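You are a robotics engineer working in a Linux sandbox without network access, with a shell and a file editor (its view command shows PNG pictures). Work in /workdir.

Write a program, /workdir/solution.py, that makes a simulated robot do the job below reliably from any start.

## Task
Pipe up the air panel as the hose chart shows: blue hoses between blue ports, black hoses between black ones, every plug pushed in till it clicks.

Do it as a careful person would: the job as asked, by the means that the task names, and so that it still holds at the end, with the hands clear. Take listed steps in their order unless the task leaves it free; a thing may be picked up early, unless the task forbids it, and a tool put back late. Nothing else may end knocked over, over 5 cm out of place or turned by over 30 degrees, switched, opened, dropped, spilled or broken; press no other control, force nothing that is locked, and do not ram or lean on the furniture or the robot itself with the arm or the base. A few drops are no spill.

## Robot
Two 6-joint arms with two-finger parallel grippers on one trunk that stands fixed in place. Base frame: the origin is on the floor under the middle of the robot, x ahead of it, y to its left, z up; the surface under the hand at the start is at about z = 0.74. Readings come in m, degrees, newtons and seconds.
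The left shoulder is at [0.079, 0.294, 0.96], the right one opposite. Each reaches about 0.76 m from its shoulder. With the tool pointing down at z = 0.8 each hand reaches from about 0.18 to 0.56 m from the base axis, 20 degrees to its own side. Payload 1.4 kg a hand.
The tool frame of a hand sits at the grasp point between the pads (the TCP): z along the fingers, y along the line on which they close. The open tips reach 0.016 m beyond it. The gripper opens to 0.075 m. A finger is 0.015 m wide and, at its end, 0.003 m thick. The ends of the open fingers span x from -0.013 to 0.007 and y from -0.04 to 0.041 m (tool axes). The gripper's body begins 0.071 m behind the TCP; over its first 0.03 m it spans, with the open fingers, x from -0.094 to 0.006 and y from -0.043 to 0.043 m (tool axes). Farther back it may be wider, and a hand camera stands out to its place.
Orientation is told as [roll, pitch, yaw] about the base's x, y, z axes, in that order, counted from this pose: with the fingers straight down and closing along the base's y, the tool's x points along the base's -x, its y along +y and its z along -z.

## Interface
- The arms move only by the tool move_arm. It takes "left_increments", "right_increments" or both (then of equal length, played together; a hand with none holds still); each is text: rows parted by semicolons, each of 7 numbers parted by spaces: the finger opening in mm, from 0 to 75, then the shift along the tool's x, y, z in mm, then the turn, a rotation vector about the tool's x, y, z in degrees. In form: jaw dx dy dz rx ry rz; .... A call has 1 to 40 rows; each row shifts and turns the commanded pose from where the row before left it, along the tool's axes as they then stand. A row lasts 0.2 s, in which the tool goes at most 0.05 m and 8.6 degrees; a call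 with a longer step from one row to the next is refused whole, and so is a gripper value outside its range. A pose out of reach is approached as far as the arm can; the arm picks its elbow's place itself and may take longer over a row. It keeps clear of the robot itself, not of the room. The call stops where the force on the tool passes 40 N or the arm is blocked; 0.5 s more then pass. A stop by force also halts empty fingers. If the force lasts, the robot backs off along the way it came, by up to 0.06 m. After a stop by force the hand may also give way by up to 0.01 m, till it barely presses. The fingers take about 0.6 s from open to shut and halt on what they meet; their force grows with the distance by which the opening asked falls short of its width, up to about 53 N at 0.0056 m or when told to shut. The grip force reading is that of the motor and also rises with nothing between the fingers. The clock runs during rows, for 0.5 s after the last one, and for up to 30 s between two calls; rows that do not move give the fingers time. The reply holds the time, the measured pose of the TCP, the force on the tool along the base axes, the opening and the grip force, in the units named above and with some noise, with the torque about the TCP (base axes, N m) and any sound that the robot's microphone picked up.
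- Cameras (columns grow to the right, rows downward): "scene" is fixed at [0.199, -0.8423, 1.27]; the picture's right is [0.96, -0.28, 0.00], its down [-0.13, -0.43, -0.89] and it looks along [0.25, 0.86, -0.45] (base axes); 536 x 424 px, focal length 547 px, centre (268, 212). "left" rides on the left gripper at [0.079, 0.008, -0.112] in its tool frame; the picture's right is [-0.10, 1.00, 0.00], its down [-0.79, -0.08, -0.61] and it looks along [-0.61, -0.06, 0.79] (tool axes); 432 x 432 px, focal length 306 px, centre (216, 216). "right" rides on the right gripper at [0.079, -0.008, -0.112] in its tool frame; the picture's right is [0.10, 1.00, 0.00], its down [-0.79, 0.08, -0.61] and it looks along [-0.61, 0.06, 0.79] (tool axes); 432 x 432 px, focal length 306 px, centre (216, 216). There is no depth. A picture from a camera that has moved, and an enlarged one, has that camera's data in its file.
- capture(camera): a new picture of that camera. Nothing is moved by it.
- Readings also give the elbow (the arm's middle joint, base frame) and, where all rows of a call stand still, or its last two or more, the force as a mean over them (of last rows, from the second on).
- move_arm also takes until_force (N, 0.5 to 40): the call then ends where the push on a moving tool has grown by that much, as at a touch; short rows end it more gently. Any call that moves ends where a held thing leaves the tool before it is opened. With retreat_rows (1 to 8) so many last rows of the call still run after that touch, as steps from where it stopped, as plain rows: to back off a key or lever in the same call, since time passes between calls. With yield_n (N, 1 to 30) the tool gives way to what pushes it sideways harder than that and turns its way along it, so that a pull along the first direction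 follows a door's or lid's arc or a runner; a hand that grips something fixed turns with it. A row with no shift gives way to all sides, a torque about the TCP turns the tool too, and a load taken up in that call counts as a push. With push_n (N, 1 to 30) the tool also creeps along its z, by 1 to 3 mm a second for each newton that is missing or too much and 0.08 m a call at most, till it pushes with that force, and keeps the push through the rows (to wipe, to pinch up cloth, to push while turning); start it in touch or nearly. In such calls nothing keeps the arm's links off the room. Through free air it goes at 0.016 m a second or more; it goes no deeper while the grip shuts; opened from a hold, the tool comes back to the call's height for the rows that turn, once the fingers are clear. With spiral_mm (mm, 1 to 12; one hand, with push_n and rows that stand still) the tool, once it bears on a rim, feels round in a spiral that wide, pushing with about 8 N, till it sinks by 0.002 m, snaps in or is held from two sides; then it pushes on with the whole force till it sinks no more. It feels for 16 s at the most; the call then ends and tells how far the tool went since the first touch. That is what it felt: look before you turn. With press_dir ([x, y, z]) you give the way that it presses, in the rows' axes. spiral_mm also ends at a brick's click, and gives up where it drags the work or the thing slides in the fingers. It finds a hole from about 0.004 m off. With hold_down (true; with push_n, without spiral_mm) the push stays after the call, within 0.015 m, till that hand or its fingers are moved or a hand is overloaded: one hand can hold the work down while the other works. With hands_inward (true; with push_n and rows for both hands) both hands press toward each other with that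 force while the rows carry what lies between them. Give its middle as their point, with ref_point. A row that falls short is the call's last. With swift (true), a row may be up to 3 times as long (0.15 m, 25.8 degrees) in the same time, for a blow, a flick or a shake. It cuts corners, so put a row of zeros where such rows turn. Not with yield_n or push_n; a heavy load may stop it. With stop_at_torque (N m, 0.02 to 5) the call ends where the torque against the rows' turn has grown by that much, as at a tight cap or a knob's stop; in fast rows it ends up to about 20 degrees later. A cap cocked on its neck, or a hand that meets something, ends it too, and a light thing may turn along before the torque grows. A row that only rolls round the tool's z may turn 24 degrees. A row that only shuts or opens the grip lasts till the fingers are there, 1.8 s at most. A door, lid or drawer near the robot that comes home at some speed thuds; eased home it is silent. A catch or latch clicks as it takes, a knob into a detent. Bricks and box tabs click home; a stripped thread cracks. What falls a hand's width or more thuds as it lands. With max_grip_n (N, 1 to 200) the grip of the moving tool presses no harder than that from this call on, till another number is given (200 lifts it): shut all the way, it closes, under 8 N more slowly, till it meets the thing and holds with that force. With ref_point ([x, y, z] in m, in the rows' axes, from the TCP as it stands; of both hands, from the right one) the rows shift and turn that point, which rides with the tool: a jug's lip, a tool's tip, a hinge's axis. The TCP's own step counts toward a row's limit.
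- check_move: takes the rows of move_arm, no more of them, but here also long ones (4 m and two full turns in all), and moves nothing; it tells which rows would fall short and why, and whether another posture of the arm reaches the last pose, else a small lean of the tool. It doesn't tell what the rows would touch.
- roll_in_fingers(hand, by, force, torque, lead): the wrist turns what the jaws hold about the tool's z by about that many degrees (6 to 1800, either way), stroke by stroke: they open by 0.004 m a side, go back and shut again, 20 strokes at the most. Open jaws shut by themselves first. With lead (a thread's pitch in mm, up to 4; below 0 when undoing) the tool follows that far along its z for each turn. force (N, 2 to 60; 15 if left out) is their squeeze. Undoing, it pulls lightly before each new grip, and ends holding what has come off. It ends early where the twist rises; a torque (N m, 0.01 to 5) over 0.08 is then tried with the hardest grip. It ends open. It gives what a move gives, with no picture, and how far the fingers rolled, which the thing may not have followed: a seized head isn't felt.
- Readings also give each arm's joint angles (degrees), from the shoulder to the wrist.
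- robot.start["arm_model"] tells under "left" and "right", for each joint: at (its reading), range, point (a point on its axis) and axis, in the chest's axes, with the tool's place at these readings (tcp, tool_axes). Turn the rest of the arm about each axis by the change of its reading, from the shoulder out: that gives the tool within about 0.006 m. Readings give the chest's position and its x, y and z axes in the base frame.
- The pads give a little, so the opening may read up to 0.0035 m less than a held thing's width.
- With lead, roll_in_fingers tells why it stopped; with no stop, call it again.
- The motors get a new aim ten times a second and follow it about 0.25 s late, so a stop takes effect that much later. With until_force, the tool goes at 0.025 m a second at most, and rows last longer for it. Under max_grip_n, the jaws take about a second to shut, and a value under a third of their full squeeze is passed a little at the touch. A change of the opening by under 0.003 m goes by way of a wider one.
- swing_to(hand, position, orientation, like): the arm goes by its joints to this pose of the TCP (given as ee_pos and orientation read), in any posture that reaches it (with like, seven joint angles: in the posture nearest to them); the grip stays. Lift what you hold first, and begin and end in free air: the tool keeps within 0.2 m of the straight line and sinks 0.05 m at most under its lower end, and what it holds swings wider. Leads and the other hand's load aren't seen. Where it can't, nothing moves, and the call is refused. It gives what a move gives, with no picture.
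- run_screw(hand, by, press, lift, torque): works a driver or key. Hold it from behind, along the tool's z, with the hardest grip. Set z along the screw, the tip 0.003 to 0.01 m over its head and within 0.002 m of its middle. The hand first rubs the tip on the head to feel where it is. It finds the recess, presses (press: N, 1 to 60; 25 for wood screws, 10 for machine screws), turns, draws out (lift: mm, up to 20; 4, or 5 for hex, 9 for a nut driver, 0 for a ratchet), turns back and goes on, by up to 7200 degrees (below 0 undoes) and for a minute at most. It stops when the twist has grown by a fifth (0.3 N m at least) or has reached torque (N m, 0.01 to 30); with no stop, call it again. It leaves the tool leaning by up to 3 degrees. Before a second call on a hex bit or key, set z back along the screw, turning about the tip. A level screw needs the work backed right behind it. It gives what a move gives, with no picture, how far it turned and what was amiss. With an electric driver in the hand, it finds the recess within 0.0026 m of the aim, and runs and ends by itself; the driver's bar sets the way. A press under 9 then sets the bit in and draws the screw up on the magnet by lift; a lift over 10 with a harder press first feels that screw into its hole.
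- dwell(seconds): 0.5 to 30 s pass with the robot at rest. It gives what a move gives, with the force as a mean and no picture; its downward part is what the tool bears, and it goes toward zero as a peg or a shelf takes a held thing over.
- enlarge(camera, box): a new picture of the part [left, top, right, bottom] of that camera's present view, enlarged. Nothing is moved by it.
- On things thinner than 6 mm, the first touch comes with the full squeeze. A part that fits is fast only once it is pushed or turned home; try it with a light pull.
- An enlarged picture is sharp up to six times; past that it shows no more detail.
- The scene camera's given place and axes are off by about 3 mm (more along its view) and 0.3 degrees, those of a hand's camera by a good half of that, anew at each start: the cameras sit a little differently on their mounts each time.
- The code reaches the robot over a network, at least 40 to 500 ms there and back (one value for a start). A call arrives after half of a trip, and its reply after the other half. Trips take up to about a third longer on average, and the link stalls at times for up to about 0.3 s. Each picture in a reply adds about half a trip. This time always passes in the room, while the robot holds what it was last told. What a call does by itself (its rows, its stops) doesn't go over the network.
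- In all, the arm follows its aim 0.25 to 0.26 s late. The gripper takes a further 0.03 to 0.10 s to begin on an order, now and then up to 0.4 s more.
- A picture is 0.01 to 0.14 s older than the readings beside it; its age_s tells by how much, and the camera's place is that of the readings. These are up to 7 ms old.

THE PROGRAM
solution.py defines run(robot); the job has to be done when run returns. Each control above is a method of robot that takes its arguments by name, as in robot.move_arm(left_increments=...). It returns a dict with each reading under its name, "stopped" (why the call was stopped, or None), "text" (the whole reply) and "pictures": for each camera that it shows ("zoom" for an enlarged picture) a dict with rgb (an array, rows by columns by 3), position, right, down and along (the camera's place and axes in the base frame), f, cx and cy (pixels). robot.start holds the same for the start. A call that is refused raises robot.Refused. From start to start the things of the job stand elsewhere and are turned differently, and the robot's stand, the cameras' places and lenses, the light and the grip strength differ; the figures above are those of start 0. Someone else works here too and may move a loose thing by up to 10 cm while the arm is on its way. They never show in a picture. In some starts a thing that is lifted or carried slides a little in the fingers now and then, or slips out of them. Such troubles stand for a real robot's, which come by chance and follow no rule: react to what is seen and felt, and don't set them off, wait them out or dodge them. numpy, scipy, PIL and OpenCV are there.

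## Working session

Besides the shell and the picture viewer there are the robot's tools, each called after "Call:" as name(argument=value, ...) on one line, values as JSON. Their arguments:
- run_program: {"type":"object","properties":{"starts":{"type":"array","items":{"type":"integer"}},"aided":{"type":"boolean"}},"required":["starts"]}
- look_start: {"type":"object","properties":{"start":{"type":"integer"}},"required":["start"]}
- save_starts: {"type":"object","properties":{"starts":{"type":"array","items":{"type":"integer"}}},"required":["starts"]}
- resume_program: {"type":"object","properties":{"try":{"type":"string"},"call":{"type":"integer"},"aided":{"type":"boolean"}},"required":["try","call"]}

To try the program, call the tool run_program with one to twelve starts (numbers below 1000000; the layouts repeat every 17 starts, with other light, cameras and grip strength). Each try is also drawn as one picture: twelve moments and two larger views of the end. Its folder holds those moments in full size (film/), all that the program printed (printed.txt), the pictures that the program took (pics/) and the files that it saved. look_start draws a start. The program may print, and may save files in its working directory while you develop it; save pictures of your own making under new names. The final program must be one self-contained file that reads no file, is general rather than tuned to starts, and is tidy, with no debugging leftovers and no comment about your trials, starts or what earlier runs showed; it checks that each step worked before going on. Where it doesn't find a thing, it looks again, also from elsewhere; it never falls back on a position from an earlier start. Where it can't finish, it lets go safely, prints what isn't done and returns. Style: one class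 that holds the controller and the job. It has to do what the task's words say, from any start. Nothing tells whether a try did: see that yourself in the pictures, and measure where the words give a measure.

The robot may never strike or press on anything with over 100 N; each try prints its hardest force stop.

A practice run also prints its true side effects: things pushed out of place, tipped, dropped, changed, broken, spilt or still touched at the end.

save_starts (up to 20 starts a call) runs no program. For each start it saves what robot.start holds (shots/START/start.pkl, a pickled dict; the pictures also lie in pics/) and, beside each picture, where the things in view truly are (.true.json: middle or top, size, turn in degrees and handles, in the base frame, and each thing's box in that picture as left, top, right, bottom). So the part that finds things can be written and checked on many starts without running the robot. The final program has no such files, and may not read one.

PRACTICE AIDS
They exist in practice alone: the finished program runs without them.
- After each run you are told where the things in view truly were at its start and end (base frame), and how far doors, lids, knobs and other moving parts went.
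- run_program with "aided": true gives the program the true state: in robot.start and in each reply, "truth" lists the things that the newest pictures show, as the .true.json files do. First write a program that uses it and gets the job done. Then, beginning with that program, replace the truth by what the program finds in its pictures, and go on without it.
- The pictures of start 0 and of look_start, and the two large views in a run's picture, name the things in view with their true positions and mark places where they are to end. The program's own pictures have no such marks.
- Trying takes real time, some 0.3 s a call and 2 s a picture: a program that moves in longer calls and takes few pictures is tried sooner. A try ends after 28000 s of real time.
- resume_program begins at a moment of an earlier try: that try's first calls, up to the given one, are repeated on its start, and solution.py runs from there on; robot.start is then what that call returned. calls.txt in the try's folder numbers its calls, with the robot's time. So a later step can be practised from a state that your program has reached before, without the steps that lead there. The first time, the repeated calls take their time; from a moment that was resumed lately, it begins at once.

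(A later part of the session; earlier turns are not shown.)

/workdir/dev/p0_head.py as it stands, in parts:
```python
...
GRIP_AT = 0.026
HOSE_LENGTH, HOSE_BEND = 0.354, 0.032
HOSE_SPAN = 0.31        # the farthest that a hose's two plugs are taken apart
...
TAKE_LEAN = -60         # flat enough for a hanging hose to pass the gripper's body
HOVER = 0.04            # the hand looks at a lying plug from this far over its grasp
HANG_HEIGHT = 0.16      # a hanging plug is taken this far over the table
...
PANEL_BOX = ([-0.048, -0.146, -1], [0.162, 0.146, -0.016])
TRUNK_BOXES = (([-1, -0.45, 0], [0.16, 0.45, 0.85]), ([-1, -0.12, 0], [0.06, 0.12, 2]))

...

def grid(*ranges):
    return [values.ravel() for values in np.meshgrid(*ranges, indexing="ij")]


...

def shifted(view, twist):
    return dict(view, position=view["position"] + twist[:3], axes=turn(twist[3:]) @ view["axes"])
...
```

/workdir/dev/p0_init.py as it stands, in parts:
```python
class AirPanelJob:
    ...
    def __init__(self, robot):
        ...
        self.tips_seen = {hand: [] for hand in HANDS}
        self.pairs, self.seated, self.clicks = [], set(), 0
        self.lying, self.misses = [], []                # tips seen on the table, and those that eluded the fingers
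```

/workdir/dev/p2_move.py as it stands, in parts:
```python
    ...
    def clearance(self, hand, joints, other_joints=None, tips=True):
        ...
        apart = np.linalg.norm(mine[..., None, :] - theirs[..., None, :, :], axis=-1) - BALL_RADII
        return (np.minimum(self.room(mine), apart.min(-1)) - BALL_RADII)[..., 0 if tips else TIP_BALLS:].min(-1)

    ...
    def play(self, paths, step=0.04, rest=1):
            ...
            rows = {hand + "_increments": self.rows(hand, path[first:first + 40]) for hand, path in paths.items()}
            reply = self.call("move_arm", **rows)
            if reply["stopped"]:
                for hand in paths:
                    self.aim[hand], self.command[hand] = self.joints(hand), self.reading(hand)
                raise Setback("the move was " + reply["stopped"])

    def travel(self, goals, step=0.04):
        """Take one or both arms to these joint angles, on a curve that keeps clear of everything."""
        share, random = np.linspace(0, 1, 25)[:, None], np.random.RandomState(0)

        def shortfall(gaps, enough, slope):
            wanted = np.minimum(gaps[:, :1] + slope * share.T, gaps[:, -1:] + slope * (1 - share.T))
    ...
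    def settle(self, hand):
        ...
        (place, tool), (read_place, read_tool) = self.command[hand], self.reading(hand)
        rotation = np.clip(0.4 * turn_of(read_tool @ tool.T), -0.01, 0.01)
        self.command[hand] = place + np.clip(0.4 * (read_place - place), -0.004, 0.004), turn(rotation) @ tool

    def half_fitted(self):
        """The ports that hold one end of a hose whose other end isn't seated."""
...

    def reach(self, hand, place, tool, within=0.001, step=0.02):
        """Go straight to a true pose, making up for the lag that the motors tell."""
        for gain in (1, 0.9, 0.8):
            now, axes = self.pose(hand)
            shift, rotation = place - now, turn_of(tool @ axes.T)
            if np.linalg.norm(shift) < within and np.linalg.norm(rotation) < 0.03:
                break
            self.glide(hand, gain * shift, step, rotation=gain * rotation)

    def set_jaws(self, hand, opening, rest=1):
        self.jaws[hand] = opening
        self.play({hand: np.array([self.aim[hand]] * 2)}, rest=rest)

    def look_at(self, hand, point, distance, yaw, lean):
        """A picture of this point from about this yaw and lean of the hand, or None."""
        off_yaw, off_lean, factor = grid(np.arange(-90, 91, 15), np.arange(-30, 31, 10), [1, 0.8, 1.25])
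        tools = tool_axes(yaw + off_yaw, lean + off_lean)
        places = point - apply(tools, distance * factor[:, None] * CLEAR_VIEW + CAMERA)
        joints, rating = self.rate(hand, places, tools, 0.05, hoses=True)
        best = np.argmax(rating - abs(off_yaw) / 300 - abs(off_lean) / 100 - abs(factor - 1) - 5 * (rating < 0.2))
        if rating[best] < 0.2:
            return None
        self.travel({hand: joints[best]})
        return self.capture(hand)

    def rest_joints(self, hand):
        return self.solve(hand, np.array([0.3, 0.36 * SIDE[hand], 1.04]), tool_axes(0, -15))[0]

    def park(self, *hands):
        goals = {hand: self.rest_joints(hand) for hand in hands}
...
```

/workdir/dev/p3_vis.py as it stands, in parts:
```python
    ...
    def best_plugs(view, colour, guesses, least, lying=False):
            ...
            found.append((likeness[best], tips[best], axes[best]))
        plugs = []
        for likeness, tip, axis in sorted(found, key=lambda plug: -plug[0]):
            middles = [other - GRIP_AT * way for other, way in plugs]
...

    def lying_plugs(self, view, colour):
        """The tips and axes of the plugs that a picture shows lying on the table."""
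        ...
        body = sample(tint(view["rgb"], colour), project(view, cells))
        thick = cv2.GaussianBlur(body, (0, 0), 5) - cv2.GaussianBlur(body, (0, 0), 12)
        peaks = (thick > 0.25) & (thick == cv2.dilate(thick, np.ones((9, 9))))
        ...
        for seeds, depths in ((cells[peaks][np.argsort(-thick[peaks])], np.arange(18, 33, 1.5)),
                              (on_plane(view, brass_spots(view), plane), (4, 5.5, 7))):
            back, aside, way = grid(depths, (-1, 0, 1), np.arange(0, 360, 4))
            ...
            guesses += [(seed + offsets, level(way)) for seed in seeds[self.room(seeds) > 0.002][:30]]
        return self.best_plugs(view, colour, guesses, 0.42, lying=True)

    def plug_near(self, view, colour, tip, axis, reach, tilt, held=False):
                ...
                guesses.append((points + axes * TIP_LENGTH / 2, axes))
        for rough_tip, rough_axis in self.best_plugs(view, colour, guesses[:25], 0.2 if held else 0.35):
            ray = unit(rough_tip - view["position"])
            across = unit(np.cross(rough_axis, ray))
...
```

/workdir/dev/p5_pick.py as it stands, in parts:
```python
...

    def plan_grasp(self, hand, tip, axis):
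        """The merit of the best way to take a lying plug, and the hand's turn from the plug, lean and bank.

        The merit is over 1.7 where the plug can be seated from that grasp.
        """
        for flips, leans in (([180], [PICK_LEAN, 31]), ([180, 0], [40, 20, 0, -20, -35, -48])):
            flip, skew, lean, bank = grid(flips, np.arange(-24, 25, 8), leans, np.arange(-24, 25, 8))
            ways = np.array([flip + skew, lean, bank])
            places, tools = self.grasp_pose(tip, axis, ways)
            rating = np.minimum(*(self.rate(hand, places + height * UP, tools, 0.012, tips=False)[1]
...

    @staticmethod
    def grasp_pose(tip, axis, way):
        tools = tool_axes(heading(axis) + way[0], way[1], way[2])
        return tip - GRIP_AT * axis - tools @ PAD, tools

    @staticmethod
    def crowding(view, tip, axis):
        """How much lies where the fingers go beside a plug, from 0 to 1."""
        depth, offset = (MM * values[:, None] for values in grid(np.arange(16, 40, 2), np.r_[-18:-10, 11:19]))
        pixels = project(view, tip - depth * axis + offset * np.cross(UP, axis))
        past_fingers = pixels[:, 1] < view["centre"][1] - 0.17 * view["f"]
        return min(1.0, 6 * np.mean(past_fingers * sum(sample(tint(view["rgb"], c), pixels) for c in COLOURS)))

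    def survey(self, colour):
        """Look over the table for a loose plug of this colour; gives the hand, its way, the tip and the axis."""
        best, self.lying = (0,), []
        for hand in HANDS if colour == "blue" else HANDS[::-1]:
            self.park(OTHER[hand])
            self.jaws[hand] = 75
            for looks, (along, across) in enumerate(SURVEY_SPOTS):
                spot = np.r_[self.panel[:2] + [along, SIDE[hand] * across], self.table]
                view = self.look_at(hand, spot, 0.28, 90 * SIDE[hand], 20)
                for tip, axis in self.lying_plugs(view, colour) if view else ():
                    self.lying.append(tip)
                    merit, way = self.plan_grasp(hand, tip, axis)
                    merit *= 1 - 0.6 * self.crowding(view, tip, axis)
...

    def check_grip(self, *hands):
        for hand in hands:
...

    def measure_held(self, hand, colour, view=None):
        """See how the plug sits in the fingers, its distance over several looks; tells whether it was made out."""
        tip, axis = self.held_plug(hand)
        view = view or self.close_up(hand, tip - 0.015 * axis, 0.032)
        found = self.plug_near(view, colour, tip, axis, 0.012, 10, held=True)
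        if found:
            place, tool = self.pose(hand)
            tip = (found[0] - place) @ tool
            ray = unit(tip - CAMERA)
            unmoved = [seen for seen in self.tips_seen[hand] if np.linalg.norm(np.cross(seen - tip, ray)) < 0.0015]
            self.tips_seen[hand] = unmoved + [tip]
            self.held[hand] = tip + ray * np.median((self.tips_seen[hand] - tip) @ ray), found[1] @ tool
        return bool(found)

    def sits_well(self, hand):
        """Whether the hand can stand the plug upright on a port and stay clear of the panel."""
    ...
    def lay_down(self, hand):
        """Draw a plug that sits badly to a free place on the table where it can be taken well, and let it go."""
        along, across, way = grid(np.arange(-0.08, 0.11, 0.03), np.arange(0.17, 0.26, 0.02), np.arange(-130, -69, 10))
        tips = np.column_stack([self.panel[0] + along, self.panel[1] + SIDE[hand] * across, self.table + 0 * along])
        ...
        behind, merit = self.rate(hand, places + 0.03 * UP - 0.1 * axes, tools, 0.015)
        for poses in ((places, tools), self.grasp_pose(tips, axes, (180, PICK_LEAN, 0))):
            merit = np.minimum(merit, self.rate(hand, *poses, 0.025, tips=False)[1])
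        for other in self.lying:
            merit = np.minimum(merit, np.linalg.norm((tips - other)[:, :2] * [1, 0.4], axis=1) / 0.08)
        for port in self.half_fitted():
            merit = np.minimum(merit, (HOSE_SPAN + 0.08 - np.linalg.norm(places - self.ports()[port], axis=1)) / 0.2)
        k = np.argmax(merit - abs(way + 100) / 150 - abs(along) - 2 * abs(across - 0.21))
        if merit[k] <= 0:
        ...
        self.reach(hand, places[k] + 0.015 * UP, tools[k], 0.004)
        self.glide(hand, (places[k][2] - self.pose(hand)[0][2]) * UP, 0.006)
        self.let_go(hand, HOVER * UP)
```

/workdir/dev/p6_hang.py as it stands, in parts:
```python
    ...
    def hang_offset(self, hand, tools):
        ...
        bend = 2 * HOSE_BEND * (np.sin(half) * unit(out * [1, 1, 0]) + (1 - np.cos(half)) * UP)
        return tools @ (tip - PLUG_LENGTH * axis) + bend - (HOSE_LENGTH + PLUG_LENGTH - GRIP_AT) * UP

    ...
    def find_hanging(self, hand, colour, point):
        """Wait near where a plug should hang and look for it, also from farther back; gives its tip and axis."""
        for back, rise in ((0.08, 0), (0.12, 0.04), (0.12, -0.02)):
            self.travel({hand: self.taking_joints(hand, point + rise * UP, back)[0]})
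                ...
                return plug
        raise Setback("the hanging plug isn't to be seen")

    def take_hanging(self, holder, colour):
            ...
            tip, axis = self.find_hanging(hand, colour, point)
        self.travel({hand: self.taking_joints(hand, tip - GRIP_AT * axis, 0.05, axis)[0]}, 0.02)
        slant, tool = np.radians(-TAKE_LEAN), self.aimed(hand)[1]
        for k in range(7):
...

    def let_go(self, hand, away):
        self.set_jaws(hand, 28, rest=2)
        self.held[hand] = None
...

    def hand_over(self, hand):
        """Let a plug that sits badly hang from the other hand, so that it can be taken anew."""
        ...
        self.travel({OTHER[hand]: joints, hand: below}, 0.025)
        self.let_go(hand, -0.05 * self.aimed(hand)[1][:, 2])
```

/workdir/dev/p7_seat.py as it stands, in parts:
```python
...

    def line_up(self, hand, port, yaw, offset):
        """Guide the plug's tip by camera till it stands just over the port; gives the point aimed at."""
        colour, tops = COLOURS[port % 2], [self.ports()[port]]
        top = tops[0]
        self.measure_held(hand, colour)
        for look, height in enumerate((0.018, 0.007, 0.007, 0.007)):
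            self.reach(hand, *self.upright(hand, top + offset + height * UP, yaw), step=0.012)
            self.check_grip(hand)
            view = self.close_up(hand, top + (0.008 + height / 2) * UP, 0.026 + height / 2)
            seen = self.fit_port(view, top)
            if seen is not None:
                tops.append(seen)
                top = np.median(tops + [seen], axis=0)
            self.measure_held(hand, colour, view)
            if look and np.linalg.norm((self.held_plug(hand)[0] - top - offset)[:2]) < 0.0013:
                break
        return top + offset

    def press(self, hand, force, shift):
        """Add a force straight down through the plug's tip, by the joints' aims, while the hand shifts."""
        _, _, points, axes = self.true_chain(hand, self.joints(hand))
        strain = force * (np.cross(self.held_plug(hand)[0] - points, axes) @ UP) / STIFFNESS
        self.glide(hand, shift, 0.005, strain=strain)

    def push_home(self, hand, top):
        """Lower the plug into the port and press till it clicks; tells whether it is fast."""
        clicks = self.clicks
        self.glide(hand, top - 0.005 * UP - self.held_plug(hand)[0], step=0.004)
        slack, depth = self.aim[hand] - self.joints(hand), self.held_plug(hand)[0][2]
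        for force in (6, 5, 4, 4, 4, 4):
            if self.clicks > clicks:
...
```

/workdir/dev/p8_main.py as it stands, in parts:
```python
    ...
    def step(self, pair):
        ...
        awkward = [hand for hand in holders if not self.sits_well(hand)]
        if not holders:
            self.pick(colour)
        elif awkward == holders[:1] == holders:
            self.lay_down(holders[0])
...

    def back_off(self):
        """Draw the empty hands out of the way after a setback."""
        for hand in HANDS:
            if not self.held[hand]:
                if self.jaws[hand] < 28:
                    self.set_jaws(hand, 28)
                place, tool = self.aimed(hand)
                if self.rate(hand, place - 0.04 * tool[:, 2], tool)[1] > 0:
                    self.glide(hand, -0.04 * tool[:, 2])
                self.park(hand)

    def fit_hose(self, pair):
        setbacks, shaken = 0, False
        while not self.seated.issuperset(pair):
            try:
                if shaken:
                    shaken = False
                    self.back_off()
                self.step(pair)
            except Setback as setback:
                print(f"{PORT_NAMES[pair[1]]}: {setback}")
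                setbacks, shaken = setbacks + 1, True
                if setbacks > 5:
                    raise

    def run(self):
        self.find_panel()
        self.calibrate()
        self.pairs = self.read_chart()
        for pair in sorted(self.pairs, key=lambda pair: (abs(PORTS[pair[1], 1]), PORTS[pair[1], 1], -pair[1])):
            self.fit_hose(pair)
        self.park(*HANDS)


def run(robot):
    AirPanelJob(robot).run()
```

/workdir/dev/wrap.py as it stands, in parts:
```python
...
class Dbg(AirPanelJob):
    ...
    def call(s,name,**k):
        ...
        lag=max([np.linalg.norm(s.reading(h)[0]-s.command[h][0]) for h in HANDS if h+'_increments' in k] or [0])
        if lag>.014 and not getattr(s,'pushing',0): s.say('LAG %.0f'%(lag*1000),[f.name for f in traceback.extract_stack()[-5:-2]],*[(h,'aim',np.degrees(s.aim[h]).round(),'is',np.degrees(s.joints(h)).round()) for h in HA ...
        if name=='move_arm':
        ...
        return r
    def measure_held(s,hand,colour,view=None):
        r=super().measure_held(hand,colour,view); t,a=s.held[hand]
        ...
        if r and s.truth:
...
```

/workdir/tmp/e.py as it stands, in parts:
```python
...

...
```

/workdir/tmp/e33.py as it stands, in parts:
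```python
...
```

```bash
cd /workdir/tmp; cat > e34.py <<'E'
import sys; sys.path.insert(0,'/workdir/tmp')
from ed import *
# ---- moving
sub('p0_head.py','TRUNK_BOXES = (([-1, -0.45, 0], [0.16, 0.45, 0.85]), ([-1, -0.12, 0], [0.06, 0.12, 2]))',
 'TRUNK_BOXES = (([-1, -0.45, 0], [0.168, 0.45, 0.858]), ([-1, -0.128, 0], [0.068, 0.128, 2]))\nSHOULDER_RADIUS = 0.052')
sub('p2_move.py','''        return (np.minimum(self.room(mine), apart.min(-1)) - BALL_RADII)[..., 0 if tips else TIP_BALLS:].min(-1)''',
'''        shoulder = np.linalg.norm(mine - self.arms[hand]["points"][1], axis=-1) - SHOULDER_RADIUS
        shoulder[..., len(HAND_BALLS):] = 1
        gaps = np.min([self.room(mine), apart.min(-1), shoulder], 0) - BALL_RADII
        return gaps[..., 0 if tips else TIP_BALLS:].min(-1)''')
between('p2_move.py','            reply = self.call("move_arm", **rows)','    def travel(','''            try:
                reply = self.call("move_arm", **rows)
                trouble = reply["stopped"] or "hand out of reach" in reply["text"] and "out of reach"
            except self.robot.Refused:
                trouble = "refused"
            if trouble:
                for hand in paths:
                    self.aim[hand], self.command[hand] = self.joints(hand), self.reading(hand)
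                raise Setback("a move was " + trouble)

''')
sub('p2_move.py','np.random.RandomState(0)','np.random.RandomState(self.setbacks)')
between('p2_move.py','        rotation = np.clip(0.4 * turn_of','    def half_fitted','''        shift, rotation = read_place - place, turn_of(read_tool @ tool.T)
        shift, rotation = shift - np.clip(0.6 * shift, -0.005, 0.005), rotation - np.clip(0.6 * rotation, -0.02, 0.02)
        self.command[hand] = place + shift, turn(rotation) @ tool

    def bears_down(self, hand):
        return self.state[hand + "_ft_force"][2] > 14 or self.reading(hand)[0][2] - self.command[hand][0][2] > 0.011

''')
between('p2_move.py','    def reach(','    def set_jaws','''    def reach(self, hand, place, tool, within=0.001, step=0.02):
        """Go straight to a true pose, making up for the lag that the motors tell."""
        for gain in (1, 0.9, 0.8):
            now, axes = self.pose(hand)
            shift, rotation = place - now, turn_of(tool @ axes.T)
            if gain < 1 and self.bears_down(hand):
                shift[2] = max(shift[2], 0)
            if np.linalg.norm(shift) < within and np.linalg.norm(rotation) < 0.03:
                break
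            self.glide(hand, gain * shift, step, rotation=gain * rotation)

    def lower(self, hand, height):
        """Ease the hand down to this height, or till it rests on something."""
        for _ in range(6):
            left = self.pose(hand)[0][2] - height
            if left < 0.0005 or self.bears_down(hand):
                break
            self.glide(hand, -min(left + 0.001, 0.003) * UP, 0.005)

    def draw_back(self, hand, distance):
        """Pull the hand back along its fingers, as far as there is room."""
        place, tool = self.aimed(hand)
        shifts = -np.outer(np.linspace(distance, 0.02, 6), tool[:, 2])
        ratings = self.rate(hand, place + shifts, np.broadcast_to(tool, (6, 3, 3)), 0.015, tips=False)[1]
        self.glide(hand, shifts[np.argmax(ratings)], 0.015)

''')
sub('p2_move.py','grid(np.arange(-90, 91, 15), np.arange(-30, 31, 10), [1, 0.8, 1.25])','grid(np.arange(-165, 166, 15), np.arange(-40, 31, 10), [1, 0.8, 1.25])')
sub('p0_init.py','self.pairs, self.seated, self.clicks = [], set(), 0','self.pairs, self.seated, self.clicks, self.setbacks = [], set(), 0, 0',
 '''those that eluded the fingers
''','''those that eluded the fingers
        self.just_laid_out = False
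''')
# ---- vision
between('p3_vis.py','    @staticmethod\n    def best_plugs','        plugs = []\n','''    @staticmethod
    def best_plugs(view, colour, guesses, least, judge):
        """The best of each set of guessed tips and axes, where the picture's colours suit a plug; best first.

        judge weighs how much brass the tip shows against how clearly the plug's shape stands out.
        """
        def mean(image, depths, offsets):
            depth, offset = (MM * values[:, None, None] for values in grid(depths, offsets))
            return sample(image, project(view, tips - depth * axes + offset * across)).mean(0)

        brass, body, found = tint(view["rgb"], "brass"), tint(view["rgb"], colour), []
        at_tip, at_body = (2, 5, 8), (13, 18, 23, 28, 34)
        for tips, axes in guesses:
            across = unit(np.cross(axes, view["position"] - tips))
            shape = mean(body, (39, 42), (-1, 1)) * (1 - mean(body, (-2, *at_tip), (0,)))
            for side in (-1, 1):
                shape *= 1 - mean(body, (20, 30, 40, 46, 52), (9 * side, 13 * side))
            shape *= inside(view, project(view, tips + 0.005 * axes))
            outer = mean(brass, (-2.5, 14), (0,)) + mean(brass, at_tip, (-4.5, 4.5)) + mean(body, (3, 7), (-5.5, 5.5))
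            likeness = judge(np.minimum(1.2 * mean(brass, at_tip, (-1.8, 0, 1.8)), 1), shape)
            likeness *= mean(body, at_body, (-5, -2.5, 2.5, 5))
            likeness *= 1 - 0.25 * np.minimum(outer, 2) - 0.4 * mean(body, at_body, (-8.5, 8.5))
            best = np.argmax(likeness)
            found.append((likeness[best], tips[best], axes[best]))
''')
between('p3_vis.py','    def lying_plugs','        thick = cv2','''    def table_map(self, view, colour, height):
        """Cells a millimetre apart at this height over the table, and how much of the colour each shows."""
        x, y = np.meshgrid(*[np.arange(-0.3, 0.3, MM)] * 2)
        cells = on_plane(view, view["centre"], (self.table + height) * UP) + np.stack([x, y, 0 * x], -1)
        return cells, sample(tint(view["rgb"], colour), project(view, cells))

    def hose_bends(self, view, colour):
        """Places where a hose lies free on the table, as (how sharply it bends, point, heading)."""
        def mean(lengths, offsets):
            length, offset = (MM * values[:, None, None, None] for values in grid(lengths, offsets))
            return sample(image, project(view, points[:, None] + length * level(ways) + offset * level(ways + 90))).mean(0)

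        (cells, body), image = self.table_map(view, colour, HOSE_RADIUS), tint(view["rgb"], colour)
        points, ways = cells[body - cv2.GaussianBlur(body, (0, 0), 6) > 0.4][::9], np.arange(0, 180, 10)
        points = points[past_fingers(view, project(view, points)) & (self.room(points + 0.04 * UP) > 0.035)]
        if not len(points):
            return []
        free = mean((-7, -3, 3, 7), (0,)) - 2 * mean((-7, 0, 7), (-16, -10, 10, 16))
        straight = np.take_along_axis(mean((-24, -18, 18, 24), (-1, 1)), free.argmax(1)[:, None], 1)[:, 0]
        bends = zip(free.max(1) - straight, points, ways[free.argmax(1)])
        return list(itertools.compress(bends, free.max(1) > 0.55))

    def lying_plugs(self, view, colour):
        """The tips and axes of the plugs that a picture shows lying on the table."""
        cells, body = self.table_map(view, colour, BODY_RADIUS)
''')
sub('p3_vis.py','on_plane(view, brass_spots(view), plane)','on_plane(view, brass_spots(view), cells[0, 0])',
 'guesses, 0.42, lying=True)','guesses, 0.42, lambda brass, shape: brass + 0.65 * (1 - brass) * shape)',
 '''        for rough_tip, rough_axis in self.best_plugs(view, colour, guesses[:25], 0.2 if held else 0.35):
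''','''        judge = (lambda brass, shape: brass) if reach < 0.05 else (lambda brass, shape: np.sqrt(brass) * shape)
        for rough_tip, rough_axis in self.best_plugs(view, colour, guesses[:25], 0.2 if held else 0.3, judge):
''')
sub('p0_head.py','def shifted(','''def past_fingers(view, pixels):
    return pixels[..., 1] < view["centre"][1] - 0.17 * view["f"]


def shifted(''','HOSE_LENGTH, HOSE_BEND = 0.354, 0.032','HOSE_LENGTH, HOSE_RADIUS, HOSE_BEND = 0.354, 0.002, 0.032')
# ---- picking
between('p5_pick.py','    def plan_grasp','    @staticmethod\n    def grasp_pose','''    def plan_grasp(self, hand, tip, axis):
        """The merit (up to 1) of the best way to take a lying plug, and the hand's skew, lean and bank."""
        skew, lean, bank = ways = np.array(grid(np.arange(-24, 25, 8), [PICK_LEAN, 31], np.arange(-16, 17, 8)))
        places, tools = self.grasp_pose(tip, axis, ways)
        rating = np.minimum(*(self.rate(hand, places + rise * UP, tools, 0.012, tips=False)[1] for rise in (0, HOVER)))
        merit = (rating > 0.1) * (0.6 + 0.4 * rating) * np.exp((lean - PICK_LEAN) / 50 - (bank / 26) ** 2 - (skew / 42) ** 2)
        return merit.max(), ways[:, merit.argmax()]

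''')
sub('p5_pick.py','heading(axis) + way[0], way[1]','heading(axis) + 180 + way[0], way[1]',
'''        past_fingers = pixels[:, 1] < view["centre"][1] - 0.17 * view["f"]
        return min(1.0, 6 * np.mean(past_fingers * sum(sample(tint(view["rgb"], c), pixels) for c in COLOURS)))''',
'''        covered = sum(sample(tint(view["rgb"], colour), pixels) for colour in COLOURS)
        return min(1.0, 6 * np.mean(past_fingers(view, pixels) * covered))''','(180, PICK_LEAN, 0)','(0, PICK_LEAN, 0)')
between('p5_pick.py','    def survey(','    def check_grip','''    def survey(self, hand, colour):
        """Look over one side of the table; gives the best grasp of a loose plug, and the hoses' bends."""
        best, bends, known, self.lying = (0,), [], self.lying, []
        self.park(OTHER[hand])
        self.jaws[hand] = 75
        for looks, (along, across) in enumerate(SURVEY_SPOTS):
            spot = np.r_[self.panel[:2] + [along, SIDE[hand] * across], self.table]
            view = self.look_at(hand, spot, 0.28, 90 * SIDE[hand], 20)
            if view is None:
                continue
            bends += self.hose_bends(view, colour)
            for tip, axis in self.lying_plugs(view, colour):
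                self.lying.append(tip)
                crowded, (merit, way) = self.crowding(view, tip, axis), self.plan_grasp(hand, tip, axis)
                merit *= (1 - 0.5 * crowded) * 0.5 ** count_near(tip, self.misses)
                for port in self.half_fitted():
                    merit *= np.linalg.norm(tip - self.ports()[port]) < HOSE_SPAN and not count_near(tip, known)
                best = max(best, (merit, way, tip, axis, crowded), key=lambda entry: entry[0])
            if best[0] > max(0.75 - 0.1 * looks, FAIR_GRASP):
                break
        if self.half_fitted():
            self.lying = known
        return best, [bend for bend in bends if count_near(bend[1], self.lying, 0.24)]

    def fetch(self, colour):
        """Take a loose plug of this colour, or else lay a hose out so that one can be taken."""
        for hand in HANDS if colour == "blue" else HANDS[::-1]:
            (merit, *grasp), bends = self.survey(hand, colour)
            by_bend = merit < (0.01 if self.just_laid_out else FAIR_GRASP) and not self.half_fitted()
            self.just_laid_out = by_bend and self.lay_out(hand, bends)
            if self.just_laid_out:
                return
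            if merit > 0:
                self.pick(hand, colour, *grasp)
                return
        raise Setback(f"no loose {colour} plug is to be seen within reach")

    def lay_out(self, hand, bends):
        """Take a hose by its bend and lay it beside the panel, plugs inward; tells whether one was in reach."""
        if not bends:
            return False
        sharpness, points, ways = (np.array(values)[:, None] for values in zip(*bends))
        flip, lean = grid((0, 180), np.arange(-30, 31, 15))
        tools, self.jaws[hand] = tool_axes(ways + flip, lean), 34
        places = points - tools @ PAD
        joints, merit = self.rate(hand, places + HOVER * UP, tools, hoses=True)
        merit = np.minimum(merit, self.rate(hand, places, tools, 0.02, tips=False)[1])
        missed = np.array([count_near(point, self.misses, 0.03) for point in points])[:, None]
        best = np.unravel_index(np.argmax((merit > 0.3) * (3 + merit + sharpness - abs(lean) / 90 - missed)), merit.shape)
        if merit[best] <= 0.3:
            return False
        self.misses.append(points[best[0], 0])
        self.travel({hand: joints[best]})
        self.reach(hand, places[best] + 0.008 * UP, tools[best], 0.003)
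        self.lower(hand, places[best][2] - 0.003)
        self.set_jaws(hand, 0, rest=4)
        self.glide(hand, HOVER * UP, 0.01)
        if not 0.001 < self.state[hand + "_width"] < 0.007:
            raise Setback(f"the {hand} hand caught no hose")
        high = np.r_[self.panel[:2] + [0.02, 0.19 * SIDE[hand]], self.table + 0.24]
        self.travel({hand: self.solve(hand, high, tool_axes(0, 0))[0]}, 0.025)
        self.glide(hand, [0, 0.01 * SIDE[hand], -0.06], 0.01)
        self.glide(hand, [0, 0.19 * SIDE[hand], -0.15], 0.015)
        self.let_go(hand)
        return True

    def pick(self, hand, colour, way, tip, axis, crowded):
        self.misses.append(tip)
        self.lying = [other for other in self.lying if np.linalg.norm(other - tip) > 0.06]
        self.jaws[hand] = 28 + abs(way[0]) / 4
        place, tool = self.grasp_pose(tip, axis, way)
        self.travel({hand: self.solve(hand, place + HOVER * UP, tool)[0]})
        for height in (0.018, 0.007):
            view = self.close_up(hand, tip - 0.02 * axis, 0.042)
            seen = [plug for plug in self.lying_plugs(view, colour) if angle(plug[1], axis) < 20]
            seen.sort(key=lambda plug: np.linalg.norm(plug[0] - tip))
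            if not seen or np.linalg.norm(seen[0][0] - tip) > 0.018:
                raise Setback("the plug isn't where it was")
            tip, axis, _ = self.fit_plug(view, *seen[0], np.eye(3), [0.002, 0.002, 0.002, 0.01, 0.01, 0.05])
            place, tool = self.grasp_pose(tip, axis, way)
            if crowded > 0.3 and height < 0.01:
                self.set_jaws(hand, 19 + abs(way[0]) / 3, rest=2)
            self.reach(hand, place + height * UP, tool, 0.0015)
        self.lower(hand, place[2] - 0.001)
        self.grip(hand, tip, axis)
        self.glide(hand, HOVER * UP, 0.01)
        self.check_grip(hand)
        self.misses.pop()
        self.measure_held(hand, colour)

    def grip(self, hand, tip, axis):
        place, tool = self.pose(hand)
        self.set_jaws(hand, 0, rest=4)
        self.held[hand], self.tips_seen[hand] = ((tip - place) @ tool * [1, 0, 1], unit(axis @ tool * [1, 0, 1])), []

''')
between('p5_pick.py','    def measure_held','    def sits_well','''    def measure_held(self, hand, colour, view=None):
        """See how the plug sits in the fingers; tells whether this look agrees with the last ones."""
        tip, axis = self.held_plug(hand)
        view = view or self.close_up(hand, tip - 0.015 * axis, 0.032)
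        found = self.plug_near(view, colour, tip, axis, 0.012, 10, held=True)
        if found is None:
            return False
        place, tool = self.pose(hand)
        seen = self.tips_seen[hand] = self.tips_seen[hand][-2:] + [(found[0] - place) @ tool]
        self.held[hand] = np.median(seen, axis=0), unit(found[1] @ tool * [1, 0, 1])
        return np.linalg.norm(seen[-1] - self.held[hand][0]) < 0.002

''')
sub('p5_pick.py','''        self.glide(hand, (places[k][2] - self.pose(hand)[0][2]) * UP, 0.006)
        self.let_go(hand, HOVER * UP)''','''        self.lower(hand, places[k][2])
        self.let_go(hand)''','(HOSE_SPAN + 0.08 - np.linalg.norm(places - self.ports()[port], axis=1)) / 0.2','(HOSE_SPAN - np.linalg.norm(tips - 0.07 * axes - self.ports()[port], axis=1)) / 0.05',
'np.arange(0.17, 0.26, 0.02), np.arange(-130, -69, 10))','np.arange(0.01, 0.26, 0.02), np.arange(-250, -69, 15))','np.arange(-0.08, 0.11, 0.03)','np.arange(-0.11, 0.11, 0.03)',
'''        for other in self.lying:
''','''        merit = np.minimum(merit, self.room(tips - GRIP_AT * axes + 0.02 * UP) / 0.025)
        for other in self.lying:
''','np.argmax(merit - abs(way + 100) / 150','np.argmax(merit + 3 * (merit > 0.2) - abs(way + 100) / 150')
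sub('p0_head.py','def grid(','''def count_near(point, others, distance=0.015):
    return sum(np.linalg.norm(point - other) < distance for other in others)


def grid(''','HOVER = 0.04 ','FAIR_GRASP = 0.5        # under this merit a hose is rather laid out anew than taken as it lies\nHOVER = 0.04 ')
# ---- hanging
sub('p6_hang.py','tools @ (tip - PLUG_LENGTH * axis) + bend','tools @ (tip - PLUG_LENGTH * axis + 2 * PAD) + bend')
between('p6_hang.py','        for back, rise in ((0.08','        raise Setback("the hanging plug isn','''        for look, (back, rise) in enumerate(((0.08, 0), (0.11, 0.04), (0.11, -0.02))):
            rise += 0.02 * (self.setbacks % 3)
            self.travel({hand: self.taking_joints(hand, point + rise * UP, back)[0]})
            self.call("dwell", seconds=2)
            view = self.capture(hand) if look else self.close_up(hand, point, 0.08)
            plug = self.plug_near(view, colour, point - GRIP_AT * UP, -UP, 0.06 + 0.025 * look, 20 + 10 * look)
            if plug:
                return plug
''')
between('p6_hang.py','    def let_go','    def hand_over','''    def let_go(self, hand, distance=0.05):
        self.set_jaws(hand, 28, rest=2)
        self.held[hand] = None
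        self.draw_back(hand, distance)

''')
sub('p6_hang.py','self.let_go(hand, -0.05 * self.aimed(hand)[1][:, 2])','self.let_go(hand)',
'''        self.travel({hand: self.taking_joints(hand, tip - GRIP_AT * axis, 0.05, axis)[0]}, 0.02)
''','''        joints, rating = self.taking_joints(hand, tip - GRIP_AT * axis, 0.05, axis)
        if rating < -0.2:
            raise Setback("the plug hangs out of reach")
        self.travel({hand: joints}, 0.02)
''')
# ---- seating
between('p7_seat.py','    def line_up','    def press','''    def line_up(self, hand, port, yaw, offset):
        """Guide the plug's tip by camera till it stands just over the port; gives the point aimed at."""
        colour, tops = COLOURS[port % 2], [self.ports()[port]]
        top = tops[0]
        self.measure_held(hand, colour)
        for look, height in enumerate((0.018, 0.007, 0.007, 0.012, 0.007, 0.007)):
            self.reach(hand, *self.upright(hand, top + offset + height * UP, yaw), step=0.012)
            self.check_grip(hand)
            view = self.close_up(hand, top + (0.008 + height / 2) * UP, 0.026 + height / 2)
            seen = self.fit_port(view, top)
            if seen is not None:
                tops.append(seen)
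                top = np.median(tops + [seen], axis=0)
            steady = self.measure_held(hand, colour, view) or look > 3
            if steady and height < 0.01 and np.linalg.norm((self.held_plug(hand)[0] - top - offset)[:2]) < 0.0013:
                break
        return top + offset

    def rim_miss(self, hand, port):
        """How far from the hole a pressed plug is seen to stand on the port's rim, or None."""
        tip, axis = self.held_plug(hand)
        view = self.close_up(hand, tip + 0.008 * UP, 0.028)
        hole, plug = self.fit_port(view, tip), self.plug_near(view, COLOURS[port % 2], tip, axis, 0.012, 10, held=True)
        if hole is None or plug is None:
            return None
        standing = on_plane(view, project(view, plug[0]), hole)
        on_rim = 0.001 < np.linalg.norm(standing - hole) < COLLAR_RADIUS and np.linalg.norm(standing - tip) < 0.007
        return standing - hole if on_rim else None

''')
between('p7_seat.py','    def push_home',None,'''    def push_home(self, hand, port, top):
        """Lower the plug into the port and press till it clicks; where it stands on the rim, gives its miss."""
        clicks, miss = self.clicks, None
        self.glide(hand, top - 0.005 * UP - self.held_plug(hand)[0], step=0.004)
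        slack, depth = self.aim[hand] - self.joints(hand), self.held_plug(hand)[0][2]
        for presses, force in enumerate((6, 5, 4, 4, 4, 3)):
            tip = self.held_plug(hand)[0]
            if presses == 3 and self.clicks == clicks and tip[2] > top[2] - 0.009:
                miss = self.rim_miss(hand, port)
            if self.clicks > clicks or miss is not None:
                break
            self.press(hand, force, 0.7 * (top - tip) * [1, 1, 0] + (tip[2] - depth) * UP)
            depth = tip[2]
        if self.clicks > clicks:
            self.seated.add(port)
        self.play({hand: np.array([self.aim[hand], self.joints(hand) + slack])}, step=0.01)
        return miss

    def seat(self, hand, port, yaw):
        offset = np.zeros(3)
        for ahead in (-0.002, 0.002, -0.0035, 0):
            miss = self.push_home(hand, port, self.line_up(hand, port, yaw, offset))
            if port in self.seated:
                self.let_go(hand, 0.1)
                self.park(hand)
                return
            self.glide(hand, 0.02 * UP, 0.005)
            offset = ahead * level(yaw) if miss is None else np.clip(offset - 0.8 * miss, -0.005, 0.005)
        raise Setback(f"the plug doesn't click into {PORT_NAMES[port]}")

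''')
between('p8_main.py','        if not holders:','        elif awkward ==','''        if not holders:
            self.fetch(colour)
''')
between('p8_main.py','    def back_off','def run(robot)','''    def back_off(self):
        """After a setback, let go of what is seated or badly caught and draw the empty hands out of the way."""
        for hand in HANDS:
            tip = self.held[hand] and self.held_plug(hand)[0]
            if tip is not None and count_near(tip + TIP_LENGTH * UP, self.ports()[list(self.seated)]):
                self.held[hand] = None
            if not self.held[hand] and not self.parked(hand):
                self.let_go(hand)
                self.park(hand)

    def persist(self, name, step, done):
        """Repeat a step till its work is done, recovering from setbacks; tells whether it got done."""
        shaken, self.setbacks = False, 0
        for _ in range(40):
            try:
                if shaken:
                    shaken = False
                    self.back_off()
                if done() or self.setbacks > 9:
                    break
                step()
            except Setback as setback:
                print(f"{name}: {setback}")
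                shaken, self.setbacks = True, self.setbacks + 1
        return done()

    def prepare(self):
        self.find_panel()
        self.calibrate()
        self.pairs = self.read_chart()

    def clear_hands(self):
        """Put down what is still held and go to rest."""
        for hand in HANDS:
            if self.held[hand] and self.setbacks < 3:
                self.lay_down(hand)
            elif self.held[hand]:
                self.let_go(hand)
        self.park(*HANDS)

    def run(self):
        self.persist("getting ready", self.prepare, lambda: self.pairs)
        for pair in sorted(self.pairs, key=lambda pair: (abs(PORTS[pair[1], 1]), PORTS[pair[1], 1], -pair[1])):
            if not self.persist(PORT_NAMES[pair[1]], lambda: self.step(pair), lambda: self.seated.issuperset(pair)):
                break
        self.persist("clearing the hands", self.clear_hands, lambda: self.parked(*HANDS) and not any(self.held.values()))
        missing = [name for port, name in enumerate(PORT_NAMES) if port not in self.seated]
        print("Not piped up: " + ", ".join(missing) if missing else "All twelve plugs have clicked in.")


''')
between('p2_move.py','    def park(',None,'''    def parked(self, *hands):
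        return all(abs(self.rest_joints(hand) - self.aim[hand]).max() < 0.01 for hand in hands)

    def park(self, *hands):
        if not self.parked(*hands):
            self.travel({hand: self.rest_joints(hand) for hand in hands})

''')
sub('p6_hang.py','self.set_jaws(hand, 28, rest=2)','self.set_jaws(hand, max(self.jaws[hand], 28), rest=2)')
sub('wrap.py','''    def push_home(s,hand,top):''','''    def rim_miss(s,hand,port):
        r=super().rim_miss(hand,port); T=s.true_plug(s.held_plug(hand)); s.say(' NOTE rim',None if r is None else mm(r),'true',T and T['centre'],'port',s.ports()[port].round(3)); return r
    def lay_out(s,hand,bends):
        s.say(' NOTE lay_out',len(bends)); r=super().lay_out(hand,bends); s.say(' NOTE done',r,s.misses[-1:] and s.misses[-1].round(3)); return r
    def push_home(s,hand,port,top):''','r=super().push_home(hand,top); s.pushing=0;','miss=super().push_home(hand,port,top); r=port in s.seated; s.pushing=0;',"'gap',mm(g),o); return r","'gap',mm(g),o); return miss",
"r=super().survey(*a); s.say(' survey',r[0],r[1],s.vs(r[2:]),'head %.0f'%heading(r[3])); return r","r=super().survey(*a); b=r[0]; s.say(' survey',a[0],'%.2f'%b[0],*((b[1],s.vs(b[2:4]),'head %.0f crowd %.1f'%(heading(b[3]),b[4])) if b[0] else ()),'bends',len(r[1])); return r",
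"if lag>.014 and","if lag>.02 and")
E
python3 e34.py && python3 ../dev/build.py && python3 -c "
import sys; sys.path.insert(0,'/workdir/dev'); import wrap"
cat > t27.py <<'E'
from t11 import *
import glob
from mk import montage
# bends on survey pictures
ims=[]
for run,ns in (('020_start107',(389,395,378)),('020_start108',(30,)),('020_start115',(119,)),('020_start105',(412,30)),('020_start114',(30,))):
    j,rec=state(run)
    for n,c,p,q,T in rec['V']:
        if n in ns:
            v=j.calibrated(c,p,q); im=p['rgb'].copy(); t0=time.time(); B=j.hose_bends(v,'blue' if c=='left' else 'black')
            for s,pt,w in sorted(B,key=lambda b:b[0]): cv2.circle(im,tuple(project(v,pt).astype(int)),2,(int(255*np.clip(s,0,1)),int(255*np.clip(1-s,0,1)),0),-1)
            ims.append(cv2.resize(im[::-1,::-1],(320,320))); print(len(B),round(time.time()-t0,2),end='; ')
montage(ims,'a.png',4)
# first looks
for d in sorted(glob.glob('/workdir/runs/020_*')):
    run=d.split('/')[-1]; j,rec=state(run); import re; L=open(d+'/log.txt').read(); out=[]
    for m in re.finditer(r'STEP \((\d+).*\n.* meeting \[(.*?)\].*\n(?:.*LAG.*\n)*#(\d+) t\d+ +hanging (.*)',L):
        col=COLOURS[int(m.group(1))%2]; pt=np.array(m.group(2).split(),float)+[.024,0,0]; n=int(m.group(3)); V=[v for v in rec['V'] if v[0]==n][0]
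        r=j.plug_near(j.calibrated(*V[1:4]),col,pt-GRIP_AT*UP,-UP,.06,20); out.append('%d:%s'%(n,'None' if r is None else '%.0f'%(1000*np.linalg.norm(r[0]+GRIP_AT*UP-pt))))
    print(run[-3:],*out)
E
python3 t27.py
```

```text
77 0.05; 114 0.03; 80 0.03; 61 0.06; 81 0.05; 114 0.06; 98 0.03; 103 46:None 113:16 187:None 198:None 211:None 224:None 237:None 250:None
105 48:None 117:13 186:None 258:24 352:None 500:5
106 45:11 113:15 189:11 259:10 325:19 452:10
107 46:None 108:15 168:10 229:15 305:None
108 62:6 122:15 189:8 255:88 277:61 287:None 296:None 333:None 355:None 371:None
109 46:9 104:13 184:10 261:10 323:12 384:16
110 45:None 113:18 185:6 252:11 320:None 399:10
111 47:11 127:16 196:17 294:11 360:12 442:20
112 47:10 124:24 187:11 293:12 359:9 436:14 455:10
113 46:10 111:7 182:9 240:9 346:8 444:10
114 50:None 117:11 182:15 271:21 356:8
115 48:13 135:15 194:6 262:13 325:10 397:16
```

View /workdir/tmp/a.png

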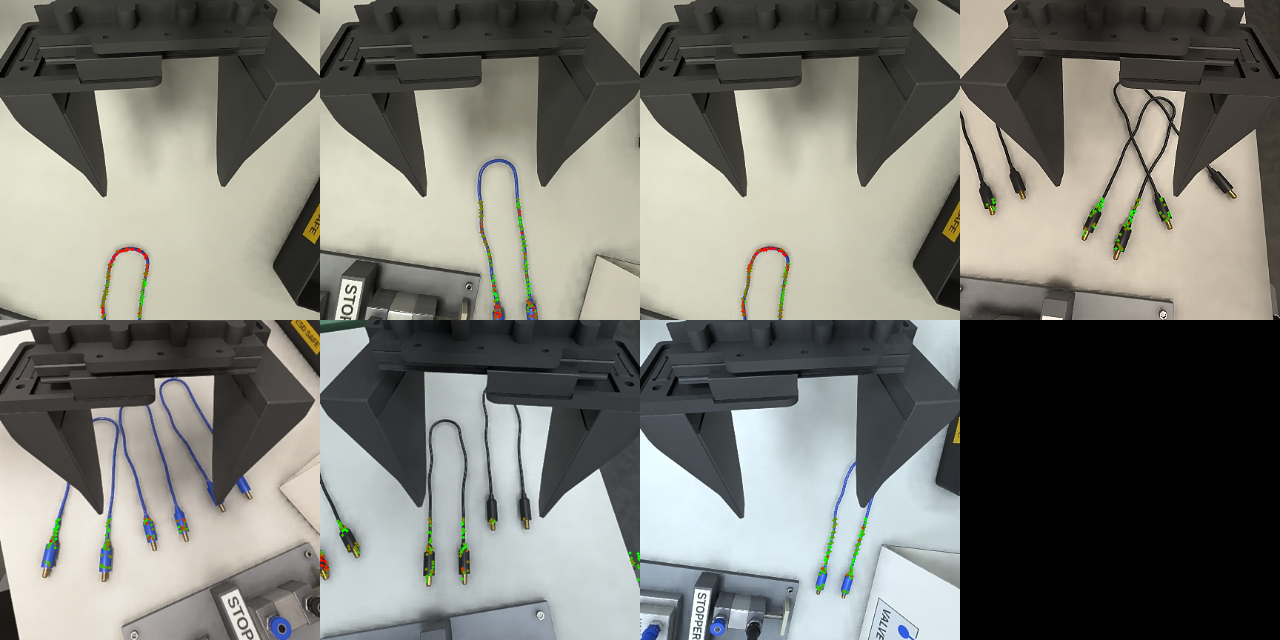

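```bash
cd /workdir; wc -l dev/*.py; ls; ls tmp | head -100
```

```text
    97 dev/base.py
     3 dev/build.py
    50 dev/cal.py
  1393 dev/job.py
   183 dev/p0_head.py
    24 dev/p0_init.py
    78 dev/p1_kin.py
   212 dev/p2_move.py
   323 dev/p3_vis.py
    99 dev/p4_chart.py
   172 dev/p5_pick.py
   121 dev/p6_hang.py
   105 dev/p7_seat.py
    76 dev/p8_main.py
    57 dev/vis.py
    85 dev/wrap.py
  3078 total
dev
pics
runs
shots
solution.py
start0
tmp
a.png
ba.py
cal.pkl
cal2.py
cal_old.py
chart.py
e.py
e30.py
e31.py
e32.py
e33.py
e34.py
ed.py
err0.pkl
err11.pkl
err7.pkl
job_old.py
last.sh
lg.sh
m0.png
m1.png
m2.png
mk.py
mont.py
pan.py
panels.pkl
r2.py
reach.py
sum.sh
t.py
t1.py
t10.py
t11.py
t12.py
t2.py
t20.py
t21.py
t22.py
t23.py
t24.py
t25.py
t26.py
t27.py
t3.py
t4.py
t5.py
t6.py
t7.py
t8.py
t9.py
top.py
v.py
w.py
```

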